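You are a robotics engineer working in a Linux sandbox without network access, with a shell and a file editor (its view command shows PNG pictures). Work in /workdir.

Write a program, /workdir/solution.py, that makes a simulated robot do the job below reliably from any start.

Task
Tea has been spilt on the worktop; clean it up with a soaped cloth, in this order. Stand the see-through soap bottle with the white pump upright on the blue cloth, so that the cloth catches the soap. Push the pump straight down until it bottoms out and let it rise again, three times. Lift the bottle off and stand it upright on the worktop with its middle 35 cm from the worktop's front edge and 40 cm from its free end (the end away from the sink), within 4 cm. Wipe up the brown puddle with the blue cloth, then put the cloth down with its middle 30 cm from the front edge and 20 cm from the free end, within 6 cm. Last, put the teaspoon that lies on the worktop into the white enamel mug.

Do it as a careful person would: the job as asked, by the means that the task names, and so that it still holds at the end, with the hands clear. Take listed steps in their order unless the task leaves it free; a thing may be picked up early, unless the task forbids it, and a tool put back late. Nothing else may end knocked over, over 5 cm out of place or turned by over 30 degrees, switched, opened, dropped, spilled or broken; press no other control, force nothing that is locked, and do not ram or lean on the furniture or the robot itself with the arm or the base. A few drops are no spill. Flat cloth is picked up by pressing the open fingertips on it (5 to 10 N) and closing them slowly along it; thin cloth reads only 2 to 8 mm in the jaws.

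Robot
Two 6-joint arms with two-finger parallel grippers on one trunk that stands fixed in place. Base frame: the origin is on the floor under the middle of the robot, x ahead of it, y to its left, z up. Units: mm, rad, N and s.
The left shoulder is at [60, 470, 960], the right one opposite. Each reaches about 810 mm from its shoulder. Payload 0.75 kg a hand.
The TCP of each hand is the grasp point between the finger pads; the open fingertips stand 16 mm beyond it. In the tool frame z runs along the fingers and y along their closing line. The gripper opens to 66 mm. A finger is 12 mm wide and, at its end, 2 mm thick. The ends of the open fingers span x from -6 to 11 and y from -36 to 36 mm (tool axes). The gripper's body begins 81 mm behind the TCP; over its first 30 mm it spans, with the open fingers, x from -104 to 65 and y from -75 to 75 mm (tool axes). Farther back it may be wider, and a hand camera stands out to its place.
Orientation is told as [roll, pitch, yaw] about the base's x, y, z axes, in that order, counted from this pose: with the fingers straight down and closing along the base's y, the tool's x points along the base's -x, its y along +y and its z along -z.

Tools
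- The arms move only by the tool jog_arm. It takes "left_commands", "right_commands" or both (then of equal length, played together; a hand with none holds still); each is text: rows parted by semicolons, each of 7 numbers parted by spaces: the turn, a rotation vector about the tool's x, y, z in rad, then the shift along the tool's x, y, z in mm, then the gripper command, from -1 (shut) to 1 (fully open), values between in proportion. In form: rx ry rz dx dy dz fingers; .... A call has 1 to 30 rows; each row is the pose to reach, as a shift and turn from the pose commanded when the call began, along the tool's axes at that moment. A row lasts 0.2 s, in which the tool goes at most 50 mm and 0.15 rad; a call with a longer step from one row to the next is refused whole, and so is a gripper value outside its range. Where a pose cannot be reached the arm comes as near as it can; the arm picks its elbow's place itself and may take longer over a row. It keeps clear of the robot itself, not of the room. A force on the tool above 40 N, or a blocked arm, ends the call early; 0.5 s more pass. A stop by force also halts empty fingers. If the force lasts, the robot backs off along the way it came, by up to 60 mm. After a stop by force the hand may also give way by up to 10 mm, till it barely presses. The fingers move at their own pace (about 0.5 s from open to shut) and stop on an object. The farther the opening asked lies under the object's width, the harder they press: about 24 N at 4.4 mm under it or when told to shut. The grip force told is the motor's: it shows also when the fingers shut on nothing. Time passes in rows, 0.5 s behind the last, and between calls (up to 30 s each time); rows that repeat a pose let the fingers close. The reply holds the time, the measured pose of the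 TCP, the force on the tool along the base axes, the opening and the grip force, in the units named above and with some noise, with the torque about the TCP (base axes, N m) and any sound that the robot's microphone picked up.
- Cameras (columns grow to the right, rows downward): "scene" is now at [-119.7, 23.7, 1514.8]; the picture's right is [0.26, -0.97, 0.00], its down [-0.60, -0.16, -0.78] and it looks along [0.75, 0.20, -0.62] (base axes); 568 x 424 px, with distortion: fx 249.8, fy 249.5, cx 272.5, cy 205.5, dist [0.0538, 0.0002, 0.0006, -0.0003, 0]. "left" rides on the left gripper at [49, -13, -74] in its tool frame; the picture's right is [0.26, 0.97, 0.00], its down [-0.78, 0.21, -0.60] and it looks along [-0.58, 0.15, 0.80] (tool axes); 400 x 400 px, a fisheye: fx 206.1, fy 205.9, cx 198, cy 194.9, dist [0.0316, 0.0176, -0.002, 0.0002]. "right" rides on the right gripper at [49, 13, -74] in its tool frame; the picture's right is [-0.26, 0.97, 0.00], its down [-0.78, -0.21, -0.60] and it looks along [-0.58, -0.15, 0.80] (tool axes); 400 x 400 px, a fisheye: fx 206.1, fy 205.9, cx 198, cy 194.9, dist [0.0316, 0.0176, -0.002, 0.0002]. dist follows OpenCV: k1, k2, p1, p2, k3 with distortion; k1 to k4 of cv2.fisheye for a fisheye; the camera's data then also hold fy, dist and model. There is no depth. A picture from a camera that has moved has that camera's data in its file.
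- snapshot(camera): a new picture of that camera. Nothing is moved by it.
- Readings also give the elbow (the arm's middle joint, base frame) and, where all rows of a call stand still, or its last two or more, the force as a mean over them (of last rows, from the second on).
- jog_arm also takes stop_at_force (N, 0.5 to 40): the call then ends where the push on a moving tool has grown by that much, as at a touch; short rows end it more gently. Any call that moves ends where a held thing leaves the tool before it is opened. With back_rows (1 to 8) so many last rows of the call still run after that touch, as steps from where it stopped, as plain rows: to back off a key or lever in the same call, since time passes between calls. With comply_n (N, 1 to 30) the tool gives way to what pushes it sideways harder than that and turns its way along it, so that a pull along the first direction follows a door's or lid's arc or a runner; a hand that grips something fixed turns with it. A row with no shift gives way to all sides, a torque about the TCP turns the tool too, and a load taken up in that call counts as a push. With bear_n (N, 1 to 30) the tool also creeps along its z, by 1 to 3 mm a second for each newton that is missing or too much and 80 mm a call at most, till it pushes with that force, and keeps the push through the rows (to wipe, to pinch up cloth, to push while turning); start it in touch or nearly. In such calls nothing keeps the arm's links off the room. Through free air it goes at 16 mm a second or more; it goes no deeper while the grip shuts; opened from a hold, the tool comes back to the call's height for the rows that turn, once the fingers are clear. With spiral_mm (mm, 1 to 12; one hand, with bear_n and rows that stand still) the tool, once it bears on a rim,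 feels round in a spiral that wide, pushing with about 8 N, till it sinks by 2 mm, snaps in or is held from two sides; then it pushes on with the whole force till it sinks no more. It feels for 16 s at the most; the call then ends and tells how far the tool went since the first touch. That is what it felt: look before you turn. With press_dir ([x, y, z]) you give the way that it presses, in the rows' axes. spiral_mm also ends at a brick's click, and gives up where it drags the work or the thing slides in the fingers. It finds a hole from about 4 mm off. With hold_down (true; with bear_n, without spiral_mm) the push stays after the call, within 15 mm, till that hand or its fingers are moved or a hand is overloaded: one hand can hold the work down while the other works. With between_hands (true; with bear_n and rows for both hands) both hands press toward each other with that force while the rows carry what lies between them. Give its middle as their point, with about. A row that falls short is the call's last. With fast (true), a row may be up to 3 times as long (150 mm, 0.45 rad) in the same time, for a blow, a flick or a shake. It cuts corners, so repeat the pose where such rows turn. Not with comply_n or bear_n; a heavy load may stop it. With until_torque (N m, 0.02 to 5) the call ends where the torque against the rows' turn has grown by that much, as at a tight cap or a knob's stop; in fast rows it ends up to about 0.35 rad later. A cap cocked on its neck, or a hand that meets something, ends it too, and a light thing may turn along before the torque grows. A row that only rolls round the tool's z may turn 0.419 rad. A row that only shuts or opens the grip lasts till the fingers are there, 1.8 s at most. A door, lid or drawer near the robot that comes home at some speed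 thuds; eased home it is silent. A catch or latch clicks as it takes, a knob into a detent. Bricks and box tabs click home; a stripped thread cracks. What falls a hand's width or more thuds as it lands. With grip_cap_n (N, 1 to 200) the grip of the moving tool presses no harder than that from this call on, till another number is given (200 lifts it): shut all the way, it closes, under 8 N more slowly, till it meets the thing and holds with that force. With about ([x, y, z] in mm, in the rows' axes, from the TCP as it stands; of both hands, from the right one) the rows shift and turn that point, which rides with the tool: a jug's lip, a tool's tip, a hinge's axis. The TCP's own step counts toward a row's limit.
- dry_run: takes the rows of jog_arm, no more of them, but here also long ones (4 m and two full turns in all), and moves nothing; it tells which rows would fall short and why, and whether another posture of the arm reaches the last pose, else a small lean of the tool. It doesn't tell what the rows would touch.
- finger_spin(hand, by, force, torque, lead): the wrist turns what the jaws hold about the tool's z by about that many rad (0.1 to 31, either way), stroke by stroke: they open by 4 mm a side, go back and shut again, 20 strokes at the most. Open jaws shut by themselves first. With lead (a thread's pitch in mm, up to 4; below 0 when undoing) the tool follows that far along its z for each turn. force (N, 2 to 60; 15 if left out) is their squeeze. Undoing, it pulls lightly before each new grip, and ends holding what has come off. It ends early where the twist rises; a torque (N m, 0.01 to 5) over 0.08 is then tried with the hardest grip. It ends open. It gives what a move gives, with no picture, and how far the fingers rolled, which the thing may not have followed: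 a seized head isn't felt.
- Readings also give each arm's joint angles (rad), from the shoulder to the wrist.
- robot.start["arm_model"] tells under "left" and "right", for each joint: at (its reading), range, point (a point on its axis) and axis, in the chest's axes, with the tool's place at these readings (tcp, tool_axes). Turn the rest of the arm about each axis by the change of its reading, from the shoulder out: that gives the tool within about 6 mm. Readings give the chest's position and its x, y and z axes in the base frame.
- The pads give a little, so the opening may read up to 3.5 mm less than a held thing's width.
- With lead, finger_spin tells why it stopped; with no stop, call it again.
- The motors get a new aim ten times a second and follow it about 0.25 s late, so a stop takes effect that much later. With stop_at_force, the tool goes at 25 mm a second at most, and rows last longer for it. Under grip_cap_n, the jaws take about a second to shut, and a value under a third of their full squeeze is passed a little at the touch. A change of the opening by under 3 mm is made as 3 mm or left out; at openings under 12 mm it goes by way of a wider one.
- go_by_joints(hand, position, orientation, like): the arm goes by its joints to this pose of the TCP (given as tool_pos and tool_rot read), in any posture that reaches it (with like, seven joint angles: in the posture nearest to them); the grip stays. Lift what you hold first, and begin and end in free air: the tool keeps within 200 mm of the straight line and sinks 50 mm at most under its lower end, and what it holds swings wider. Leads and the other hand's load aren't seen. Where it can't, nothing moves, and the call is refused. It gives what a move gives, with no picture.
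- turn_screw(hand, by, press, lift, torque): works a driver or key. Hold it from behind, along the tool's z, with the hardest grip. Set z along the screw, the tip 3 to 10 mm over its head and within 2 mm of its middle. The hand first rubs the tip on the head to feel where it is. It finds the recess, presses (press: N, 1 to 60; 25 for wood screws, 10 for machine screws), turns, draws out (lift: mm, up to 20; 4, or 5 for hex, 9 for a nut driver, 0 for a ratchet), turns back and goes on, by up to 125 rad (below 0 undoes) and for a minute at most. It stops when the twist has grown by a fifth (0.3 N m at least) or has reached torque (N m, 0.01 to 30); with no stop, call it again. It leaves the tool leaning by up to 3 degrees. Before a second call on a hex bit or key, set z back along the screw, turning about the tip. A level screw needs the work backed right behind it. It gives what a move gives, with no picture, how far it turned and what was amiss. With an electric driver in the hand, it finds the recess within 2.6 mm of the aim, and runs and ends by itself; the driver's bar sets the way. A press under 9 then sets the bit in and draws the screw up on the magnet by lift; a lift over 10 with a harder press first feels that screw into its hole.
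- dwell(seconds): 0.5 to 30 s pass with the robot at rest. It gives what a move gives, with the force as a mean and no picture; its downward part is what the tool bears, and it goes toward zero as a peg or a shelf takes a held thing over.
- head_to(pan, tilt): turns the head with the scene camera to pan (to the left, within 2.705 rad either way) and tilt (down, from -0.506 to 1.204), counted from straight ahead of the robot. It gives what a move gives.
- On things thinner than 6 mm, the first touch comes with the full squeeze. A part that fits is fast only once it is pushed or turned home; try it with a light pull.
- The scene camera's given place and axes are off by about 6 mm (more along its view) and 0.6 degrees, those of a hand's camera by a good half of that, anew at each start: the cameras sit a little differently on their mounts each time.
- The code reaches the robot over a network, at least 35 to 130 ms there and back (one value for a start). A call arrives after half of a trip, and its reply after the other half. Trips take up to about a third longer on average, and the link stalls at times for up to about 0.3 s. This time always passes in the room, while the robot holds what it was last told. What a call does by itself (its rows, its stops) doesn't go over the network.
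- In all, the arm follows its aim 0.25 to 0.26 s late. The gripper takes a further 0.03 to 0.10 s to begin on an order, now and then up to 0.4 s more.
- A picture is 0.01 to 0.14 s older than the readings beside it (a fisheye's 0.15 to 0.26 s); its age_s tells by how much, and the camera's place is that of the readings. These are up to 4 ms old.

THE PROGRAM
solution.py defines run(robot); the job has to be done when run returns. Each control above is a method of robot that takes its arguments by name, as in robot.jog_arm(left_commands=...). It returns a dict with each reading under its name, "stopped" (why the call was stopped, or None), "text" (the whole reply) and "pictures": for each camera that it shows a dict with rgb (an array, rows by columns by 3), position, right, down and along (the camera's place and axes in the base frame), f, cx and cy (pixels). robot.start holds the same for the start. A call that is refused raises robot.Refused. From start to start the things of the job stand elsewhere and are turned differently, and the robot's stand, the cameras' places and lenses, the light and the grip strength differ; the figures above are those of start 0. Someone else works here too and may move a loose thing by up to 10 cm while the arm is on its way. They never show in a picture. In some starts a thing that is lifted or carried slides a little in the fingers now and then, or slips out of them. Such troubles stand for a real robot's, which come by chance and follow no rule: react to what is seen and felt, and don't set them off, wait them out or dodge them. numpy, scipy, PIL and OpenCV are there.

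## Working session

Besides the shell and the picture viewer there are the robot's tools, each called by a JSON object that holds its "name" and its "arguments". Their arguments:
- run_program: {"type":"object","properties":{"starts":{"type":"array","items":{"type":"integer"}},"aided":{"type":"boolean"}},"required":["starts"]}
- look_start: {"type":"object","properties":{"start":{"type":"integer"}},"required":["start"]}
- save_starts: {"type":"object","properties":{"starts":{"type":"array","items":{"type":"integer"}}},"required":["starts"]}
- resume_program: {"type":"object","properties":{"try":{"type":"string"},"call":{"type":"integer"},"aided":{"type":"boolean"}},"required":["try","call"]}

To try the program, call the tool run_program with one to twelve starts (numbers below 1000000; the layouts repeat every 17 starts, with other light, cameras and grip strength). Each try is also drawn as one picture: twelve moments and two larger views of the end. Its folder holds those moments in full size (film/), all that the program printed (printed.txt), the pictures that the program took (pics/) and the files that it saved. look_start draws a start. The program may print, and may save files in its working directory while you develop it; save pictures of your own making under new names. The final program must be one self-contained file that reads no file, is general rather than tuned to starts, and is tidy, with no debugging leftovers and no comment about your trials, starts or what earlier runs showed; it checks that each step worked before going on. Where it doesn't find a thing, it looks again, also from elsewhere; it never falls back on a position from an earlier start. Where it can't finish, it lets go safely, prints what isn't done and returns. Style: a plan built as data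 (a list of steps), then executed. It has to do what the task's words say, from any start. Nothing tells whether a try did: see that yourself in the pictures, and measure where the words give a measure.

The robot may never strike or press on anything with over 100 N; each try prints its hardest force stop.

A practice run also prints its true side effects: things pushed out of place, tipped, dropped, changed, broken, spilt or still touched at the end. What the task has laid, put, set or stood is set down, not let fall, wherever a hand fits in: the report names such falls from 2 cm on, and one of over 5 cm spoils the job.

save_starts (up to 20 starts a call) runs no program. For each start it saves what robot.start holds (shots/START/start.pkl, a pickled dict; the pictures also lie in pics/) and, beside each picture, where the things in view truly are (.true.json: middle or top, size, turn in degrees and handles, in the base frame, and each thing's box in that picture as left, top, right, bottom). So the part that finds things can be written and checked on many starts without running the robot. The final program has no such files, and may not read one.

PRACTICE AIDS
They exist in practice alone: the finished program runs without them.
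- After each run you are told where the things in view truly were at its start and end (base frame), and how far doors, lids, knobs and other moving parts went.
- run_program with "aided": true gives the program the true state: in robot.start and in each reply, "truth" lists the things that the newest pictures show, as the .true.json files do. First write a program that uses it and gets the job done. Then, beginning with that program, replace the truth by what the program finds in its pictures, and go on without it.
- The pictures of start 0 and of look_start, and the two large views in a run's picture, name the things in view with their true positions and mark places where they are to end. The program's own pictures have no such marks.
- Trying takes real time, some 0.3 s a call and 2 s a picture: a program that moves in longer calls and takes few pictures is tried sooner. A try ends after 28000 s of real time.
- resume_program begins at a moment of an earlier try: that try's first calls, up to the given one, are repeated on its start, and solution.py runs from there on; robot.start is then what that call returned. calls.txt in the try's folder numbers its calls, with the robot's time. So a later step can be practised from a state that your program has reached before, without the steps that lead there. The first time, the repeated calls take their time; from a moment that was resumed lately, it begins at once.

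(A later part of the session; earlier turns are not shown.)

```bash
cd /workdir && ls -la . src dev && cat src/10_geometry.py src/20_outline.py
```

```text
.:
total 52
drwxr-xr-x  8 agent agent  4096 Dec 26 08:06 .
drwxr-xr-x 22 root  root   4096 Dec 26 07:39 ..
drwxr-xr-x  2 agent agent  4096 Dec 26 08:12 dev
drwxr-xr-x  2 agent agent  4096 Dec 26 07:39 pics
drwxr-xr-x 12 agent agent  4096 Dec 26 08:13 runs
drwxr-xr-x 19 agent agent  4096 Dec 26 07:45 shots
-rw-r--r--  1 agent agent 19293 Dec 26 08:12 solution.py
drwxr-xr-x  2 agent agent  4096 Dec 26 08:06 src
drwxr-xr-x  3 agent agent  4096 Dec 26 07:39 start0

dev:
total 8664
drwxr-xr-x 2 agent agent    4096 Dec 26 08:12 .
drwxr-xr-x 8 agent agent    4096 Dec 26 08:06 ..
-rw-r--r-- 1 agent agent    1027 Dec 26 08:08 an.py
-rw-r--r-- 1 agent agent     673 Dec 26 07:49 e1.py
-rw-r--r-- 1 agent agent    1135 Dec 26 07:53 e2.py
-rw-r--r-- 1 agent agent     819 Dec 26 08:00 e3.py
-rw-r--r-- 1 agent agent    1733 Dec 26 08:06 e4.py
-rw-r--r-- 1 agent agent    2583 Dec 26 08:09 e5.py
-rw-r--r-- 1 agent agent    1338 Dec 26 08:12 e6.py
-rw-r--r-- 1 agent agent    2419 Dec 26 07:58 fing.py
-rw-r--r-- 1 agent agent    3704 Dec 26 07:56 fit.py
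-rw-r--r-- 1 agent agent    3551 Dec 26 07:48 lib.py
-rw-r--r-- 1 agent agent 1820530 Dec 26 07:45 m0.png
-rw-r--r-- 1 agent agent 1528385 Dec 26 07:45 m12.png
-rw-r--r-- 1 agent agent 1895418 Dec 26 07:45 m6.png
-rwxr-xr-x 1 agent agent      78 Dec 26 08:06 mk.sh
-rw-r--r-- 1 agent agent     671 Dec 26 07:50 mont.py
-rw-r--r-- 1 agent agent    2920 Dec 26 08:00 mot.py
-rw-r--r-- 1 agent agent    1783 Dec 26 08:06 spy.py
-rw-r--r-- 1 agent agent     852 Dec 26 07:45 summ.py
-rw-r--r-- 1 agent agent     899 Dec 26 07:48 t1.py
-rw-r--r-- 1 agent agent     547 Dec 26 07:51 t2.py
-rw-r--r-- 1 agent agent     593 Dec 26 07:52 t3.py
-rw-r--r-- 1 agent agent    1105 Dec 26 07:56 t4.py
-rw-r--r-- 1 agent agent    1421 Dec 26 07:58 t5.py
-rw-r--r-- 1 agent agent     453 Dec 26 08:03 t6.py
-rw-r--r-- 1 agent agent     151 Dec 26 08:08 t7.py
-rw-r--r-- 1 agent agent     530 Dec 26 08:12 tr.py
-rw-r--r-- 1 agent agent    1469 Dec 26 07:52 vis.py
-rw-r--r-- 1 agent agent 1881251 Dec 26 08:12 z.png
-rw-r--r-- 1 agent agent  499598 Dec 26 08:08 z2.png
-rw-r--r-- 1 agent agent 1129850 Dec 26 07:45 z3.png

src:
total 28
drwxr-xr-x 2 agent agent 4096 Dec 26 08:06 .
drwxr-xr-x 8 agent agent 4096 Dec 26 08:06 ..
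-rw-r--r-- 1 agent agent 3193 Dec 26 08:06 10_geometry.py
-rw-r--r-- 1 agent agent 4822 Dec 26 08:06 20_outline.py
-rw-r--r-- 1 agent agent 8157 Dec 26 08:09 40_arm.py
import cv2
import numpy as np
from scipy import ndimage
from scipy.spatial.transform import Rotation

UP = np.array([0.0, 0.0, 1.0])
FINGERS_DOWN = np.diag([-1.0, 1.0, -1.0])

# Sizes in mm.
WORKTOP_Z = 910.0
COLLAR_Z, PUMP_TOP_Z, NOZZLE_REACH = 160.0, 204.0, 65.0
PAD = np.array([3.0, 0.0, 0.0])     # middle of the finger pads, tool frame
TIP = np.array([3.0, 0.0, 16.0])    # middle of the fingertips, tool frame


class Trouble(Exception):
    """An action did not go as planned."""


# ---------------------------------------------------------------- geometry

def unit(v):
    return np.asarray(v, float) / np.linalg.norm(v)


def turn(vector):
    """Rotation matrix of a rotation vector."""
    return cv2.Rodrigues(np.asarray(vector, float))[0]


def turn_between(a, b):
    """Rotation vector, in base axes, that takes orientation a to b."""
    return Rotation.from_matrix(b @ a.T).as_rotvec()


def toward(heading):
    return np.array([np.cos(heading), np.sin(heading), 0.0])


def heading_of(v):
    return np.arctan2(v[1], v[0])


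def at_height(p, z):
    return np.array([p[0], p[1], z], float)


def apart(a, b):
    """Distance between two places, seen from above."""
    return float(np.hypot(a[0] - b[0], a[1] - b[1]))


def hand_axes(heading, lean, roll=0.0):
    """Fingers leaning from straight down toward a heading, rolled about their own axis."""
    return turn(heading * UP) @ turn([0, -lean, 0]) @ FINGERS_DOWN @ turn(roll * UP)


class Picture:
    """A picture with its camera's lens and place."""

    def __init__(self, data, shift=0.0):
        self.rgb = np.ascontiguousarray(data["rgb"])
        self.eye = np.asarray(data["position"], float) + shift
        self.axes = np.array([data["right"], data["down"], data["along"]], float).T
        self.focal = np.array([data["f"], data.get("fy", data["f"])])
        self.centre = np.array([data["cx"], data["cy"]])
        self.dist = np.asarray(data.get("dist", np.zeros(5)), float)
        self.fisheye = data.get("model") == "fisheye"

    def pixels(self, points):
        x, y, z = np.moveaxis((np.asarray(points, float) - self.eye) @ self.axes, -1, 0)
        d = self.dist
        if self.fisheye:
            r = np.hypot(x, y) + 1e-9
            angle = np.minimum(np.arctan2(r, z), 1.6)
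            s = angle * angle
            k = angle * (1 + s * (d[0] + s * (d[1] + s * (d[2] + s * d[3])))) / r
            u, v = x * k, y * k
        else:
            x, y = x / np.maximum(z, 1), y / np.maximum(z, 1)
            s = x * x + y * y
            k = 1 + s * (d[0] + s * (d[1] + s * d[4]))
            u = x * k + 2 * d[2] * x * y + d[3] * (s + 2 * x * x)
            v = y * k + 2 * d[3] * x * y + d[2] * (s + 2 * y * y)
        return np.stack([u, v], -1) * self.focal + self.centre

    def sample(self, image, points, outside=0.0):
        """Values of an image of this camera at a two-dimensional array of points."""
        uv = self.pixels(points).astype(np.float32)
        return cv2.remap(image, uv[..., 0], uv[..., 1], cv2.INTER_LINEAR, borderValue=(outside,) * 4)

    def log_colour(self, blur):
        return np.log(cv2.GaussianBlur(self.rgb.astype(np.float32), (0, 0), blur) + 20)


# ---------------------------------------------------------------- fitting outlines to pictures
# An outline is a list of pieces: (points, tangents, outward directions, shade), where shade is
# +1 if the inside is lighter than the outside, -1 if it is darker and 0 if it may be either.

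def straight(a, b, outward, shade, count):
    a, b = np.asarray(a, float), np.asarray(b, float)
    points = np.linspace(a, b, count + 2)[1:-1]
    return points, np.tile(unit(b - a), (count, 1)), np.tile(unit(outward), (count, 1)), np.full(count, shade)


def arc(radius, z, first, last, shade, count):
    outward = np.array([toward(a) for a in np.linspace(first, last, count + 2)[1:-1]])
    return radius * outward + z * UP, np.cross(UP, outward), outward, np.full(count, shade)


def tube(a, b, radius, eye, shade, count):
    """The two sides of a cylinder from a to b, as seen from the eye."""
    a, b = np.asarray(a, float), np.asarray(b, float)
    side = unit(np.cross(b - a, eye - a))
    front = unit(np.cross(side, b - a))
    sine = radius / max((eye - a) @ front, 1.5 * radius)
    normals = [sine * front + s * np.sqrt(1 - sine ** 2) * side for s in (-1, 1)]
    return [straight(a + radius * n, b + radius * n, n, shade, count) for n in normals]


def bottle_outline(eye):
    """The soap bottle about the middle of its collar, with the nozzle along x."""
    a = heading_of(eye)
    return [*tube(-145 * UP, -50 * UP, 35.5, eye, -1, 16), arc(34, -157, a - 1.2, a + 1.2, -1, 12),
            *tube(-8 * UP, 7 * UP, 16, eye, 0, 4), arc(16, -8, a - 1.3, a + 1.3, 1, 10),
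            arc(16, 6.5, a + 1.4, a + 2.5, 1, 4), arc(16, 6.5, a - 2.5, a - 1.4, 1, 4),
            arc(15.5, 6.5, a - 1.3, a + 1.3, 1, 8), *tube(7 * UP, 24 * UP, 4.3, eye, 0, 4),
            *tube(30 * UP, 43 * UP, 14.3, eye, 0, 4), arc(14.3, 29.5, a - 1.3, a + 1.3, 0, 10),
            arc(13.3, 44, a + 1.9, a + 4.4, 1, 10),
            *tube([16, 0, 36.4], [58, 0, 34.1], 3.5, eye, 1, 8), *tube([61, 0, 32], [65, 0, 24], 3.2, eye, 0, 3)]


def finger_outline(width):
    """The ends of both fingers in the tool frame."""
    pieces = []
    for s in (-1, 1):
        y = s * width / 2
        pieces += [straight([8, y + 1.5 * s, 16], [13.5, y + 15 * s, -14], [1, 0, 1], -1, 10),
                   straight([8, y, 16], [-2, y, 16], [0, -s, 1], -1, 8),
                   straight([-2, y, 16], [-7, y, -14], [-1, -s, 0], -1, 10)]
    return pieces


def pose_axes(poses):
    """Rotations of poses given as rows of (x, y, z, tilt about x, tilt about y, heading)."""
    tilts = Rotation.from_rotvec(poses[..., 3:6] * [1, 1, 0])
    return (tilts * Rotation.from_rotvec(poses[..., 5:6] * UP)).as_matrix()


def placed(poses, points):
    return np.einsum("...ij,mj->...mi", pose_axes(poses), points) + poses[..., None, :3]


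def edge_score(picture, outline, pose, blur):
    """A function that tells how well the outline lies on edges, for poses near the given one."""
    pieces = outline(pose_axes(pose).T @ (picture.eye - pose[:3]))
    points, tangents, outward, shade = (np.concatenate(part) for part in zip(*pieces))
    here, ahead, out = (picture.pixels(placed(pose, points + d)) for d in (0, 0.5 * tangents, 0.5 * outward))
    normal = (ahead - here)[:, ::-1] * [1, -1]
    normal *= (np.sign(np.sum(normal * (out - here), 1)) / (np.linalg.norm(normal, axis=1) + 1e-9))[:, None]
    image = picture.log_colour(blur)
    slopes = [cv2.Scharr(image, -1, dx, 1 - dx) * (blur / 12.8) for dx in (1, 0)]

    def score(poses):
        world = placed(poses, points)
        gx, gy = (picture.sample(slope, world) for slope in slopes)
        across = gx * normal[:, :1] + gy * normal[:, 1:]
        along = gy * normal[:, :1] - gx * normal[:, 1:]
        strength = np.sqrt(np.mean(across ** 2, -1)) * np.where(shade * across.mean(-1) > 0, 0.3, 1)
        strength = np.maximum(strength - np.sqrt(np.mean(along ** 2, -1)), 0)
        return np.mean(strength / (strength + 0.2), -1)
    return score


def fit_outline(picture, outline, pose, spread):
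    """The pose near the given one at which the outline fits best, and how well it fits (0 to 1)."""
    random = np.random.default_rng(0)
    pose, spread = np.asarray(pose, float), np.asarray(spread, float)
    cover = np.diag(spread ** 2)
    floor = np.diag(np.minimum(spread, [1, 1, 1, 0.008, 0.008, 0.03]) ** 2)
    for blur, count, rounds in ((2.5, 3000, 3), (1.5, 1000, 4), (0.8, 600, 8)):
        score = edge_score(picture, outline, pose, blur)
        cover = cover + floor
        for _ in range(rounds):
            poses = random.multivariate_normal(pose, cover, count)
            best = poses[np.argsort(-score(poses))[:count // 40]]
            pose, cover = best[:len(best) // 2].mean(0), 0.25 * cover + 0.75 * np.cov(best.T)
    return pose, float(score(pose[None])[0])
```

```bash
cd /workdir && cat src/40_arm.py dev/spy.py dev/mk.sh
```

```text
# ---------------------------------------------------------------- the arms

class Arm:
    """One arm: its kinematics, its readings and moves that allow for its joints' friction."""

    JOINTS = [0, 1, 3, 4, 5, 6]

    def __init__(self, robot, hand):
        self.robot, self.hand = robot, hand
        model = robot.start["arm_model"][hand]
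        chest, chest_axes = np.array(robot.start["chest position"]), np.array(robot.start["chest axes"])
        self.zero, self.limits = (np.array(model[key])[self.JOINTS] for key in ("at", "range"))
        self.pivots = np.array(model["point"])[self.JOINTS] @ chest_axes + chest
        self.axles = np.array([unit(a) for a in np.array(model["axis"])[self.JOINTS] @ chest_axes])
        self.zero_pos = np.array(model["tcp"]) @ chest_axes + chest
        self.zero_rot = Rotation.from_matrix((np.array(model["tool_axes"]) @ chest_axes).T).as_matrix()
        self.shoulder = self.pivots[1]
        self.camera_error = None
        self.load = 0.0
        self.read(robot.start)
        self.grip = self.width
        self.aim = self.pos, self.rot

    def read(self, reply):
        self.pos = np.array(reply[f"{self.hand}_tool_pos"])
        self.rot = Rotation.from_euler("xyz", reply[f"{self.hand}_tool_rot"]).as_matrix() @ FINGERS_DOWN
        self.joints = np.array(reply[f"{self.hand}_joint angles"])[self.JOINTS]
        self.wrench = np.r_[reply[f"{self.hand}_wrist_force"], reply[f"{self.hand}_wrist_torque"]]
        self.width = reply[f"{self.hand}_width"]
        self.stopped = reply["stopped"]

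    def forward(self, joints):
        """Position and axes of the tool, and the joints' pivots and axles."""
        rot, shift, pivots, axles = np.eye(3), np.zeros(3), [], []
        for pivot, axle, angle in zip(self.pivots, self.axles, joints - self.zero):
            pivots.append(rot @ pivot + shift)
            axles.append(rot @ axle)
            step = turn(axle * angle)
            shift, rot = shift + rot @ (pivot - step @ pivot), rot @ step
        return rot @ self.zero_pos + shift, rot @ self.zero_rot, np.array(pivots), np.array(axles)

    def inverse(self, pos, rot, joints):
        """Joint angles near the given ones for a pose, and by how many mm they miss it."""
        for _ in range(40):
            now, axes, pivots, axles = self.forward(joints)
            error = np.r_[pos - now, 200 * turn_between(axes, rot)]
            if np.linalg.norm(error) < 0.05:
                break
            jacobian = np.vstack([np.cross(axles, now - pivots).T, 200 * axles.T])
            step = np.linalg.solve(jacobian.T @ jacobian + 25 * np.eye(6), jacobian.T @ error)
            joints = np.clip(joints + step * min(1, 0.3 / np.abs(step).max()), *self.limits.T)
        return joints, np.linalg.norm(error)

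    def bearing(self, place):
        return heading_of(np.asarray(place) - self.shoulder)

    def postures(self, pos, rot):
        """The joint angles, one set for each way of turning the wrist, that reach a pose."""
        waist = self.zero[0] + (self.bearing(pos) - self.bearing(self.zero_pos)) * self.axles[0, 2]
        upper, miss = self.inverse(pos, rot, np.array([waist, 0.2, 1.5, 0, 0.8, 0]))
        found = []
        for wrist in ([0, 0.8, 0], [0, 0.8, 2], [0, 0.8, -2], [0, -0.6, 2], [0, -0.6, -2], [1.5, 0.6, 1.5],
                      [-1.5, 0.6, -1.5], [1.5, -0.6, 1.5], [-1.5, -0.6, -1.5], [1.5, 0.6, -1.5], [-1.5, 0.6, 1.5]):
            joints, miss = self.inverse(pos, rot, np.r_[upper[:3], wrist])
            if miss < 1 and all(np.abs(joints - other).max() > 0.1 for other in found):
                found.append(joints)
        return found

    def torques(self, joints, wrench):
        pos, _, pivots, axles = self.forward(joints)
        return np.cross(axles, pos - pivots) @ wrench[:3] / 1000 + axles @ wrench[3:]

    def weight_torques(self, joints):
        return self.torques(joints, np.r_[-self.load * UP, 0, 0, 0])

    def lags(self, joints):
        """How far each joint rests from its command after turning forward, and after turning back."""
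        reach = apart(self.forward(joints)[0], self.shoulder)
        sag = self.weight_torques(joints) / STIFFNESS
        return (sag + np.array([-4, 1, -2, -6, -4, -5]) / 1000,
                sag + np.array([4, 0.068 * reach, 15, 4, 7, 5]) / 1000)

    def send(self, poses, grip, **options):
        """Command the poses as they are, one row each, with the jaws opened to grip mm."""
        self.grip = self.grip if grip is None else grip
        jaws = np.clip(self.grip / 33 - 1, -1, 1)
        poses, last = list(poses), self.aim
        rows = []
        for pos, rot in poses:
            spin = turn_between(last[1], rot)
            count = int(max(np.linalg.norm(pos - last[0]) / 45, np.linalg.norm(spin) / 0.14)) + 1
            rows += [(last[0] + (pos - last[0]) * k / count, turn(spin * k / count) @ last[1])
                     for k in range(1, count + 1)]
            last = pos, rot
        for first in range(0, len(rows), 30):
            (pos, rot), batch = self.aim, rows[first:first + 30]
            text = "; ".join(" ".join(f"{v:.4f}" for v in (*turn_between(rot, r) @ rot, *(p - pos) @ rot, jaws))
                             for p, r in batch)
            self.read(self.robot.jog_arm(**{f"{self.hand}_commands": text}, **options))
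            self.aim = batch[-1]
            if self.stopped or "bear_n" in options:
                give = (self.torques(self.joints, self.wrench) - self.weight_torques(self.joints)) / STIFFNESS
                self.aim = self.forward(self.joints - np.mean(self.lags(self.joints), 0) - give)[:2]
            if self.stopped:
                break

    def path(self, pos, rot, pace):
        """Poses on the straight line from the tool to a pose, pace mm apart."""
        spin = turn_between(self.rot, rot)
        count = int(max(np.linalg.norm(pos - self.pos), 250 * np.linalg.norm(spin)) / pace) + 1
        return [(self.pos + (pos - self.pos) * k / count, turn(spin * k / count) @ self.rot)
                for k in range(1, count + 1)]

    def follow(self, poses, grip=None, **options):
        """Go through the poses, commanding each joint as far beyond as friction will hold it back."""
        joints = self.inverse(self.pos, self.rot, self.joints)[0]
        lag = joints - self.inverse(*self.aim, joints)[0]
        commands = []
        for pos, rot in poses:
            ahead = self.inverse(pos, rot, joints)[0]
            change, joints = ahead - joints, ahead
            lag += np.clip(np.where(change > 0, *self.lags(joints)) - lag, -10 * abs(change), 10 * abs(change))
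            commands.append(self.forward(joints - lag)[:2])
        self.send(commands, grip, **options)

    def move(self, pos, rot=None, pace=30, grip=None, **options):
        self.follow(self.path(np.asarray(pos, float), self.rot if rot is None else rot, pace), grip, **options)

    def jaws(self, grip, rows=2, **options):
        self.send([self.aim] * rows, grip, **options)

    def swing(self, pos, rot, joints):
        """Go by the joints into a posture, through free air."""
        angles = Rotation.from_matrix(rot @ FINGERS_DOWN).as_euler("xyz")
        self.read(self.robot.go_by_joints(hand=self.hand, position=np.asarray(pos).tolist(),
                                          orientation=angles.tolist(), like=np.insert(joints, 2, 0).tolist()))
        self.aim = np.asarray(pos, float), rot

    def look(self):
        """A picture of the hand's camera, its place corrected by where it sees the fingertips."""
        data = self.robot.snapshot(camera=self.hand)["pictures"][self.hand]
        if self.camera_error is None:
            pieces = [tuple(part @ self.rot.T for part in piece[:3]) + piece[3:] for piece in finger_outline(self.width)]
            pose, fit = fit_outline(Picture(data), lambda eye: pieces, np.r_[self.pos, 0, 0, 0], [4, 4, 4, 0, 0, 0])
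            self.camera_error = (pose[:3] - self.pos) @ self.rot
            print('camera', self.camera_error, fit)
        return Picture(data, -self.rot @ self.camera_error)

STIFFNESS = np.array([1000., 195, 300, 200, 200, 200])

# ---- development wrapper
import pickle as _pk, builtins as _b, traceback as _tb
np.set_printoptions(precision=2, suppress=True, linewidth=200)
_log = open('log.txt', 'w'); _calls = []
def print(*a, **k): _b.print(*a, file=_log, flush=True)
class _Spy:
    def __init__(s, r): s._r = r; s.start = r.start; s.Refused = r.Refused; s.last = r.start; _calls.append(('start', {}, r.start))
    def __getattr__(s, n):
        f = getattr(s._r, n)
        def g(**k):
            o = f(**k); _calls.append((n, k, o)); s.last = o
            h = k.get('hand') or ('left' if 'left_commands' in k else 'right' if 'right_commands' in k else None)
            opt = {a: b for a, b in k.items() if 'commands' not in a and a not in ('hand', 'orientation', 'like', 'position')}
            if h and h + '_tool_pos' in o:
                print(f"  #{len(_calls)-1} t{o['t']} {h[0].upper()} {n[:3]}{k.get(h+'_commands','').count(';')+1}", o[h+'_tool_pos'], 'F', o[h+'_wrist_force'], 'w', o[h+'_width'], opt or '', o['stopped'] or '', o.get('sound', ''))
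                known = ('tool_pos','tool_rot','wrist_force','wrist_torque','width','grip_force','joint angles','elbow','chest','head pan','joints allow')
                ex = [l for l in o['text'].split('\n') if not l.startswith('t:') and not any(x in l[:30] for x in known)]
                if ex: print('     TEXT', ex)
            else: print(f"  #{len(_calls)-1} {n}", opt)
            return o
        return g
_run = run
def run(robot):
    try: _run(_Spy(robot))
    except Exception: print(_tb.format_exc()); _b.print(_tb.format_exc()[-300:])
    finally: _pk.dump(_calls, open('calls.pkl', 'wb'))
def truth(robot, name):
    for n, k, o in _calls[::-1]:
        for t in o.get('truth', []):
            if t['name'] == name: return t
#!/bin/bash
cd /workdir; cat src/[1-4]*.py dev/$1.py dev/spy.py > solution.py
```

```bash
cd /workdir && cat dev/e5.py dev/an.py dev/tr.py dev/mont.py dev/lib.py dev/vis.py
```

```text
D=np.radians
exec(open('/workdir/dev/e4.py').read().split('def run')[0]) if False else None
def take_bottle(robot,L,b,nozzle,head):
    rot=hand_axes(head,D(78),np.pi); pose=np.r_[b[0],b[1],WORKTOP_Z+COLLAR_Z,0,0,nozzle]
    for back in (100,45):
        tilt=turn(np.r_[pose[3:5],0]); want=pose[:3]-tilt@rot@(PAD+back*UP)
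        L.move(want,tilt@rot,grip=66); print('miss',L.pos-want)
        pose,fit=fit_outline(L.look(),bottle_outline,pose,[8,8,8,.04,.04,.1]); print('fit',pose[:3],np.degrees(pose[3:]),fit)
    tilt=turn(np.r_[pose[3:5],0]); want=pose[:3]-tilt@rot@(PAD-2*UP)+2*UP
    L.move(want,tilt@rot,pace=12); print('miss',L.pos-want)
    L.jaws(0,4)
def pump(robot):
    t=truth(robot,'soap pump'); b=truth(robot,'soap pump bottle'); return t['now'],t['handles'][0],b['centre'],b['tilt']
def run(robot):
    L=Arm(robot,'left')
    robot.head_to(pan=0.2,tilt=0.78)
    b=np.array(truth(robot,'soap pump bottle')['centre']); c=np.array(truth(robot,'microfibre cloth')['centre'])
    head=D(-75); rot=hand_axes(head,D(78),np.pi); p=at_height(b,1100)-rot[:,2]*170
    Q=L.postures(p,rot)
    L.swing(p,rot,min(Q,key=lambda q:np.abs(q[3:]).max()))
    take_bottle(robot,L,b,np.pi,head)
    z0=L.pos[2]; r0=L.rot; L.load=5
    L.move(L.pos+20*UP,pace=6)
    goal=at_height(c,z0+20); r1=turn(D(20)*UP)@r0
    L.move(goal,r1,pace=15); L.load=0
    L.move(at_height(goal,z0-3),r1,pace=5)
    L.jaws(66,3); print(truth(robot,'soap pump bottle')); held=L.pos+L.rot@PAD
    L.move(L.pos-L.rot[:,2]*70+5*UP,pace=15)
    pose,fit=fit_outline(L.look(),bottle_outline,np.r_[held,0,0,D(200)],[8,8,8,.04,.04,.1]); print('fit',pose[:3],np.degrees(pose[3:]),fit)
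    top=pose[:3]+44*UP
    rad=L.bearing(top); rot=turn(np.cross(-UP,toward(rad))*D(10))@hand_axes(D(-55),0,np.pi)
    L.move(at_height(L.pos,top[2]+50),hand_axes(D(-55),D(45),np.pi))
    L.move(top+35*UP-rot@TIP,rot); print(L.joints); L.look(); robot.snapshot(camera='scene')
    L.move(top+15*UP-rot@TIP,rot,grip=0,pace=8); L.look(); print(pump(robot))
    for k in range(12):
        L.send([(L.aim[0]-6*UP,L.aim[1])],None); print(pump(robot))
        if L.stopped: break
    L.look(); robot.snapshot(camera='scene')
    L.move(top+15*UP-rot@TIP,rot,pace=8); print(pump(robot), L.pos-(top+15*UP-rot@TIP))
    L.move(top+15*UP-rot@TIP,rot,pace=8)
    L.move(top+5*UP-rot@TIP,rot,pace=8)
    L.send([L.aim]*15,None,bear_n=22); print(pump(robot))
    L.move(top+15*UP-rot@TIP,rot,pace=8); print(pump(robot), L.pos-(top+15*UP-rot@TIP))
    L.move(top+40*UP-rot@TIP,rot,pace=8,grip=66); L.look(); robot.snapshot(camera='scene')
import glob,pickle,sys,types,numpy as np
def load_src(pat='[1-4]*'):
    g={}
    for f in sorted(glob.glob(f'/workdir/src/{pat}.py')): exec(compile(open(f).read(),f,'exec'),g)
    return g
globals().update({k:v for k,v in load_src().items() if not k.startswith('__')})
np.set_printoptions(precision=1,suppress=True,linewidth=200)
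def calls(run): return pickle.load(open(glob.glob(f'/workdir/runs/{run}/calls.pkl')[0],'rb'))
def arm_of(C,h): return Arm(types.SimpleNamespace(start=C[0][2]),h)
def aims(C,h):
    A=arm_of(C,h); aim=A.aim
    for i,(n,k,o) in enumerate(C):
        if n=='go_by_joints' and k['hand']==h: aim=np.array(k['position']),Rotation.from_euler('xyz',k['orientation']).as_matrix()@FINGERS_DOWN
        elif n=='jog_arm' and h+'_commands' in k:
            r=np.array(k[h+'_commands'].split(';')[-1].split(),float); aim=aim[0]+aim[1]@r[3:6],aim[1]@turn(r[:3])
        else: continue
        A.read(o); q=A.inverse(A.pos,A.rot,A.joints)[0]
        yield i,A,aim,q-A.inverse(*aim,q)[0],A.torques(q,A.wrench)
from an import *
C=calls(sys.argv[1]); a,b=int(sys.argv[2]),int(sys.argv[3]); names=sys.argv[4:]
for i in range(a,min(b+1,len(C))):
    n,k,o=C[i]; s=f'{i} {n[:4]} '
    for h in('left','right'):
        if h+'_commands' in k or k.get('hand')==h: s+=f"{o[h+'_tool_pos']} w{o[h+'_width']} g{o[h+'_grip_force']} "
    for t in o.get('truth',[]):
        if any(t['name'].endswith(x) for x in names): s+=' | '+str({k:v for k,v in t.items() if k in('centre','yaw','tilt','foot_top_z','now','lies_open')}).replace("'",'')
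    print(s)
import sys
from PIL import Image, ImageDraw
# usage: mont.py out cols scale[:crop] files...
out,cols,sc=sys.argv[1],int(sys.argv[2]),sys.argv[3]
crop=None
if ':' in sc: sc,c=sc.split(':'); crop=tuple(map(int,c.split(',')))
sc=float(sc); ims=[]
for f in sys.argv[4:]:
    im=Image.open(f).convert('RGB')
    if crop: im=im.crop(crop)
    im=im.resize((int(im.width*sc),int(im.height*sc)),Image.BICUBIC)
    ImageDraw.Draw(im).text((3,3),f.split('/')[-1],fill=(255,255,0)); ims.append(im)
w=max(i.width for i in ims); h=max(i.height for i in ims)
W=Image.new('RGB',(w*cols,h*-(-len(ims)//cols)))
for j,im in enumerate(ims): W.paste(im,((j%cols)*w,(j//cols)*h))
W.save(out)
import numpy as np, cv2, pickle, time
from scipy.spatial.transform import Rotation as Rot
R0=np.diag([-1.,1.,-1.])
def rot_of(rpy): return Rot.from_euler('xyz',rpy).as_matrix()@R0
def rpy_of(R): return Rot.from_matrix(R@R0).as_euler('xyz')
def rv(v): return Rot.from_rotvec(v).as_matrix()
def logR(R): return Rot.from_matrix(R).as_rotvec()
def unit(v): v=np.asarray(v,float); return v/np.linalg.norm(v)
def aim(head,lean,roll=0.):
    "fingers lean from straight down toward heading; roll about the fingers (deg)"
    h,l,r=np.radians([head,lean,roll])
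    return rv([0,0,h])@rv([0,-l,0])@R0@rv([0,0,r])
class Kin:
    def __init__(s,start,hand):
        m=start['arm_model'][hand]; k=[0,1,3,4,5,6]; s.k=k
        c=np.array(start['chest position']); 
        s.at=np.array(m['at'])[k]; s.rng=np.array(m['range'])[k]
        s.pt=np.array(m['point'])[k]+c; s.ax=np.array([unit(a) for a in np.array(m['axis'])[k]])
        s.tcp=np.array(m['tcp'])+c; s.R=Rot.from_matrix(np.array(m['tool_axes']).T).as_matrix()
    def fk(s,q,full=False):
        R=np.eye(3); t=np.zeros(3); P=[];A=[]
        for i in range(6):
            P.append(R@s.pt[i]+t); A.append(R@s.ax[i])
            Ri=cv2.Rodrigues(s.ax[i]*(q[i]-s.at[i]))[0]
            t=t+R@(s.pt[i]-Ri@s.pt[i]); R=R@Ri
        p=R@s.tcp+t; Rt=R@s.R
        return (p,Rt,np.array(P),np.array(A)) if full else (p,Rt)
    def ik(s,p,R,q,n=60):
        q=np.array(q,float)
        for _ in range(n):
            pp,RR,P,A=s.fk(q,True)
            e=np.r_[p-pp,200*logR(R@RR.T)]
            if np.linalg.norm(e)<.05: break
            J=np.vstack([np.cross(A,pp-P).T,200*A.T])
            dq=np.linalg.solve(J.T@J+25*np.eye(6),J.T@e)
            dq*=min(1,.3/np.abs(dq).max())
            q=np.clip(q+dq,s.rng[:,0],s.rng[:,1])
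        return q,np.linalg.norm(e)
def cam_R(c): return np.array([c['right'],c['down'],c['along']],float).T
def project(c,P):
    X=(np.asarray(P,float).reshape(-1,3)-c['position'])@cam_R(c)
    d=c['dist']
    if c['model']=='fisheye':
        r=np.hypot(X[:,0],X[:,1])+1e-9; th=np.arctan2(r,X[:,2]); t2=th*th
        k=th*(1+t2*(d[0]+t2*(d[1]+t2*(d[2]+t2*d[3]))))/r
        x,y=X[:,0]*k,X[:,1]*k
    else:
        a,b=X[:,0]/X[:,2],X[:,1]/X[:,2]; r2=a*a+b*b; k=1+r2*(d[0]+r2*(d[1]+r2*d[4]))
        x=a*k+2*d[2]*a*b+d[3]*(r2+2*a*a); y=b*k+d[2]*(r2+2*b*b)+2*d[3]*a*b
    return np.c_[x*c['f']+c['cx'],y*c['fy']+c['cy']].reshape(np.shape(P)[:-1]+(2,))
def rays(c,uv):
    u=np.asarray(uv,float).reshape(-1,2); x=(u[:,0]-c['cx'])/c['f']; y=(u[:,1]-c['cy'])/c['fy']; d=c['dist']
    if c['model']=='fisheye':
        r=np.hypot(x,y)+1e-9; th=r.copy()
        for _ in range(12):
            t2=th*th; th=r/(1+t2*(d[0]+t2*(d[1]+t2*(d[2]+t2*d[3]))))
        D=np.c_[x/r*np.sin(th),y/r*np.sin(th),np.cos(th)]
    else:
        a,b=x.copy(),y.copy()
        for _ in range(12):
            r2=a*a+b*b; k=1+r2*(d[0]+r2*(d[1]+r2*d[4]))
            a,b=(x-2*d[2]*a*b-d[3]*(r2+2*a*a))/k,(y-d[2]*(r2+2*b*b)-2*d[3]*a*b)/k
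        D=np.c_[a,b,np.ones_like(a)]; D/=np.linalg.norm(D,axis=1)[:,None]
    return (D@cam_R(c).T).reshape(np.shape(uv)[:-1]+(3,))
def on_plane(c,uv,z):
    D=rays(c,uv); p=np.asarray(c['position'],float)
    return p+D*((z-p[2])/D[...,2:])
def topview(c,z,x0,x1,y0,y1,s=2.):
    "rows: x from x1 down to x0, cols: y from y1 to y0"
    X,Y=np.meshgrid(np.arange(x1,x0,-s),np.arange(y1,y0,-s),indexing='ij')
    uv=project(c,np.dstack([X,Y,np.full_like(X,z)])).astype(np.float32)
    return cv2.remap(np.ascontiguousarray(c['rgb']),uv[...,0],uv[...,1],cv2.INTER_CUBIC)
from lib import *
from PIL import Image
def circle(c,r,n=48):
    a=np.linspace(0,2*np.pi,n); return np.array(c,float)+r*np.c_[np.cos(a),np.sin(a),0*a]
def seg(a,b,n=30): return np.linspace(np.array(a,float),np.array(b,float),n)
class Canvas:
    def __init__(s,c,k=2,crop=None,gain=1.):
        s.c=c; s.k=k; s.crop=crop
        s.im=cv2.resize(np.clip(c['rgb']*gain,0,255).astype(np.uint8),None,fx=k,fy=k,interpolation=cv2.INTER_CUBIC)
    def px(s,uv): return ((np.asarray(uv)+.5)*s.k-.5)
    def line(s,P,col=(255,0,0),c=None):
        uv=s.px(project(c or s.c,P)); cv2.polylines(s.im,[np.round(uv*16).astype(np.int32)],False,col,1,cv2.LINE_AA,4)
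    def dots(s,uv,col=(255,0,0),r=1):
        for u in s.px(np.reshape(uv,(-1,2))):
            if np.all(np.abs(u)<1e4): cv2.circle(s.im,tuple(np.round(u*16).astype(int)),int(r*16),col,-1,cv2.LINE_AA,4)
    def text(s,t,y=14,col=(255,255,0)):
        x0,y0=(0,0) if s.crop is None else (int(s.crop[0]*s.k),int(s.crop[1]*s.k))
        cv2.putText(s.im,t,(x0+3,y0+y),0,.45,col,1,cv2.LINE_AA)
    def out(s):
        if s.crop is None: return s.im
        a,b,c,d=[int(v*s.k) for v in s.crop]; return s.im[b:d,a:c]
def sheet(ims,cols,fn='/workdir/dev/z.png'):
    h=max(i.shape[0] for i in ims); w=max(i.shape[1] for i in ims)
    W=np.zeros((h*-(-len(ims)//cols),w*cols,3),np.uint8)
    for j,i in enumerate(ims): W[(j//cols)*h:(j//cols)*h+i.shape[0],(j%cols)*w:(j%cols)*w+i.shape[1]]=i
    Image.fromarray(W).save(fn)
```

View /workdir/start0/pics/000_scene.png

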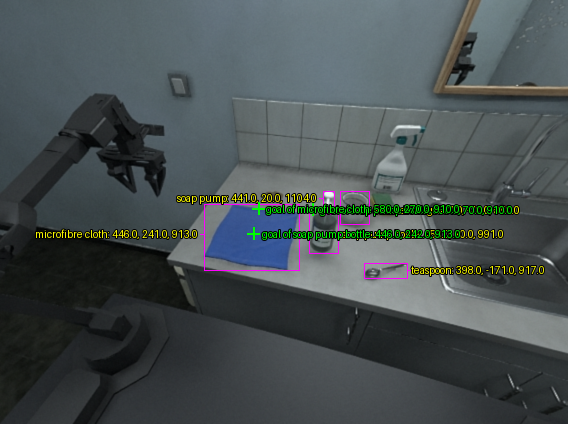

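```bash
cd /workdir && ls runs runs/007* && cat shots/0/pics/000_scene.true.json | head -c 5000; echo; cat dev/e6.py; cat runs/006*/log.txt | tail -50
```

```text
runs:
002_start0
003_start0
003_start2
003_start5
003_start8
004_start3
005_start0
006_start0
007_start0
007_start1

runs/007_start0:
calls.pkl
calls.txt
film
film.png
log.txt
pics
printed.txt
solution.py

runs/007_start1:
calls.pkl
calls.txt
film
film.png
log.txt
pics
printed.txt
solution.py
{"time_s": 0.0, "things": [{"name": "soap pump bottle", "centre": [450.0, 20.0, 991.0], "size": [72.0, 71.0, 162.0], "yaw": 90.0, "tilt": 0, "foot_top_z": [910.0, 1072.0], "box": [309, 209, 338, 253]}, {"name": "microfibre cloth", "centre": [446.0, 241.0, 913.0], "corners": [[312.0, 363.0, 913.0], [327.0, 104.0, 914.0], [589.0, 115.0, 913.0], [575.0, 374.0, 913.0]], "top_z": 915.0, "own_corners": [[589.0, 115.0, 913.0], [575.0, 374.0, 913.0], [312.0, 363.0, 913.0], [327.0, 104.0, 914.0]], "lies_open": 1.0, "box": [204, 204, 299, 270]}, {"name": "soap pump", "centre": [441.0, 20.0, 1104.0], "handles": [[450.0, 20.0, 1114.0]], "moves": "slides", "axis": [0.0, 0.0, -1.0], "now": -0.0, "shut_open": [0.0, 13.0], "box": [323, 191, 334, 214]}, {"name": "left sink unit worktop", "top": [588.0, 93.0, 910.0], "size": [747.0, 596.0], "yaw": -90.0}, {"name": "teaspoon", "centre": [398.0, -171.0, 917.0], "size": [140.0, 29.0, 14.0], "yaw": 123.0, "tilt": 0, "foot_top_z": [910.0, 924.0], "handles": [[409.0, -187.0, 917.0]], "box": [364, 263, 407, 278]}, {"name": "enamel mug", "centre": [631.0, -70.0, 950.0], "size": [118.0, 86.0, 80.0], "yaw": 7.0, "tilt": 0, "foot_top_z": [910.0, 990.0], "handles": [[687.0, -63.0, 961.0]], "box": [340, 191, 369, 224]}]}
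D=np.radians
def bot(robot):
    b=truth(robot,'soap pump bottle'); return b['foot_top_z'][0]-910,b['tilt'],b['yaw']
def run(robot):
    L=Arm(robot,'left')
    b=np.array(truth(robot,'soap pump bottle')['centre'])
    head=D(-75); rot=hand_axes(head,D(78),np.pi); p=at_height(b,1100)-rot[:,2]*170
    Q=L.postures(p,rot)
    L.swing(p,rot,min(Q,key=lambda q:np.abs(q[3:]).max()))
    pose=np.r_[b[0],b[1],WORKTOP_Z+COLLAR_Z,0,0,np.pi]
    for i,(dz,dd) in enumerate(((2,2),(0,2),(-3,2),(4,2),(0,-6),(0,10),(18,2))):
        for back in ((100,45) if i==0 else (45,)):
            tilt=turn(np.r_[pose[3:5],0]); want=pose[:3]-tilt@rot@(PAD+back*UP)
            L.move(want,tilt@rot,grip=66)
            pose,fit=fit_outline(L.look(),bottle_outline,pose,[8,8,8,.04,.04,.1])
        tilt=turn(np.r_[pose[3:5],0]); want=pose[:3]-tilt@rot@(PAD-dd*UP)+dz*UP
        L.move(want,tilt@rot,pace=12); miss=L.pos-want
        L.jaws(0,4); p0=L.pos; r0=L.rot; s=f'RES dz {dz} dd {dd} miss {miss} closed {L.pos-want} w {L.width}'; L.load=5
        L.look()
        for k in (8,16,30):
            L.move(p0+k*UP,r0,pace=6); s+=f' | {L.pos[2]-p0[2]:.1f} w{L.width} F{L.wrench[2]} {bot(robot)}'
        robot.dwell(seconds=3); s+=f' | {bot(robot)}'
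        print(s); L.look()
        L.load=0; L.move(p0+(30-bot(robot)[0]-3)*UP,r0,pace=6); L.jaws(66,3)
  #14 snapshot {'camera': 'left'}
fit [ 441.51  244.91 1067.68] [ -1.5    0.29 204.55] 0.35656665345405153
  #15 t22.7 L jog5 [404.8, 298.6, 1161.7] F [-10.0, 3.0, -9.0] w 65.7   
  #16 t24.6 L jog6 [436.9, 248.9, 1161.3] F [-15.2, 10.2, -15.3] w 65.7   
[0.53 0.23 0.93 0.   1.8  2.71]
  #17 snapshot {'camera': 'left'}
  #18 snapshot {'camera': 'scene'}
  #19 t25.9 L jog3 [438.9, 248.3, 1138.6] F [17.8, -10.9, 11.9] w 0.0   
  #20 snapshot {'camera': 'left'}
(-0.0, [448.0, 252.0, 1114.0], [448.0, 252.0, 991.0], 0)
  #21 t26.7 L jog1 [438.8, 248.5, 1132.8] F [17.4, -11.9, 11.6] w 0.0   
(-0.0, [448.0, 252.0, 1114.0], [448.0, 252.0, 991.0], 0)
  #22 t27.4 L jog1 [438.0, 248.9, 1129.2] F [17.0, -11.0, 12.8] w 0.0   
(0.5, [448.0, 252.0, 1114.0], [448.0, 252.0, 991.0], 0)
  #23 t28.2 L jog1 [437.6, 249.3, 1126.5] F [16.7, -9.8, 14.2] w 0.0   
(3.2, [447.0, 252.0, 1111.0], [448.0, 252.0, 991.0], 0)
  #24 t28.9 L jog1 [437.7, 249.4, 1124.3] F [14.9, -9.4, 14.9] w 0.0   
(5.4, [447.0, 252.0, 1109.0], [448.0, 252.0, 991.0], 0)
  #25 t29.7 L jog1 [436.9, 249.5, 1121.5] F [15.8, -8.0, 18.3] w 0.0   
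(8.0, [447.0, 252.0, 1107.0], [447.0, 252.0, 991.0], 0)
  #26 t30.5 L jog1 [436.4, 249.7, 1119.4] F [13.9, -9.2, 19.5] w 0.0   
(10.2, [446.0, 252.0, 1104.0], [447.0, 252.0, 991.0], 0)
  #27 t31.2 L jog1 [435.9, 250.1, 1116.9] F [13.5, -8.8, 22.2] w 0.0   
(12.6, [446.0, 253.0, 1102.0], [447.0, 252.0, 991.0], 1)
  #28 t32.0 L jog1 [435.8, 249.9, 1116.3] F [12.7, -7.8, 26.1] w 0.0   
(13.0, [446.0, 252.0, 1102.0], [447.0, 252.0, 991.0], 1)
  #29 t32.8 L jog1 [435.4, 250.1, 1116.2] F [13.2, -8.5, 29.7] w 0.0   
(13.0, [446.0, 252.0, 1102.0], [447.0, 252.0, 991.0], 1)
  #30 t33.9 L jog1 [436.3, 250.5, 1121.8] F [-3.5, 2.3, 0.4] w 0.8  stopped in row 1 (left hand): the force on the tool passed its limit at 40 N (the readings are from after the stop); the commanded pose is now the measured one 
     TEXT ['stops so far: 1, the hardest at 40 N', 'stopped in row 1 (left hand): the force on the tool passed its limit at 40 N (the readings are from after the stop); the commanded pose is now the measured one']
(7.6, [447.0, 252.0, 1107.0], [447.0, 252.0, 991.0], 0)
  #31 snapshot {'camera': 'left'}
  #32 snapshot {'camera': 'scene'}
  #33 t35.4 L jog4 [435.4, 247.7, 1137.0] F [-15.0, 10.1, -12.4] w 0.0   
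     TEXT ['stops so far: 1, the hardest at 40 N']
(-0.0, [448.0, 252.0, 1114.0], [448.0, 252.0, 991.0], 0) [-2.03 -1.06 -4.97]
  #34 t36.1 L jog1 [435.8, 247.3, 1139.4] F [-4.0, 2.3, -8.2] w 0.0   
     TEXT ['stops so far: 1, the hardest at 40 N']
  #35 t36.9 L jog1 [436.9, 247.8, 1128.7] F [16.9, -9.3, 14.0] w 0.2   
     TEXT ['stops so far: 1, the hardest at 40 N']
  #36 t40.4 L jog15 [438.2, 246.8, 1116.0] F [7.7, -5.9, 35.8] w 0.0 {'bear_n': 22}  
     TEXT ['left_mean force: [10.21, -6.39, 26.23]', 'right_mean force: [-0.19, 0.09, -0.17]', 'stops so far: 1, the hardest at 40 N']
(13.0, [449.0, 250.0, 1102.0], [448.0, 251.0, 991.0], 1)
  #37 t42.0 L jog5 [436.4, 251.7, 1158.1] F [-13.8, 7.7, -14.7] w 0.0   
     TEXT ['stops so far: 1, the hardest at 40 N']
(-0.0, [448.0, 252.0, 1114.0], [448.0, 252.0, 991.0], 0) [-1.03  2.94 16.13]
  #38 t43.5 L jog2 [434.6, 250.7, 1183.0] F [-16.7, 8.6, -16.8] w 65.9   
     TEXT ['stops so far: 1, the hardest at 40 N']
  #39 snapshot {'camera': 'left'}
  #40 snapshot {'camera': 'scene'}
```

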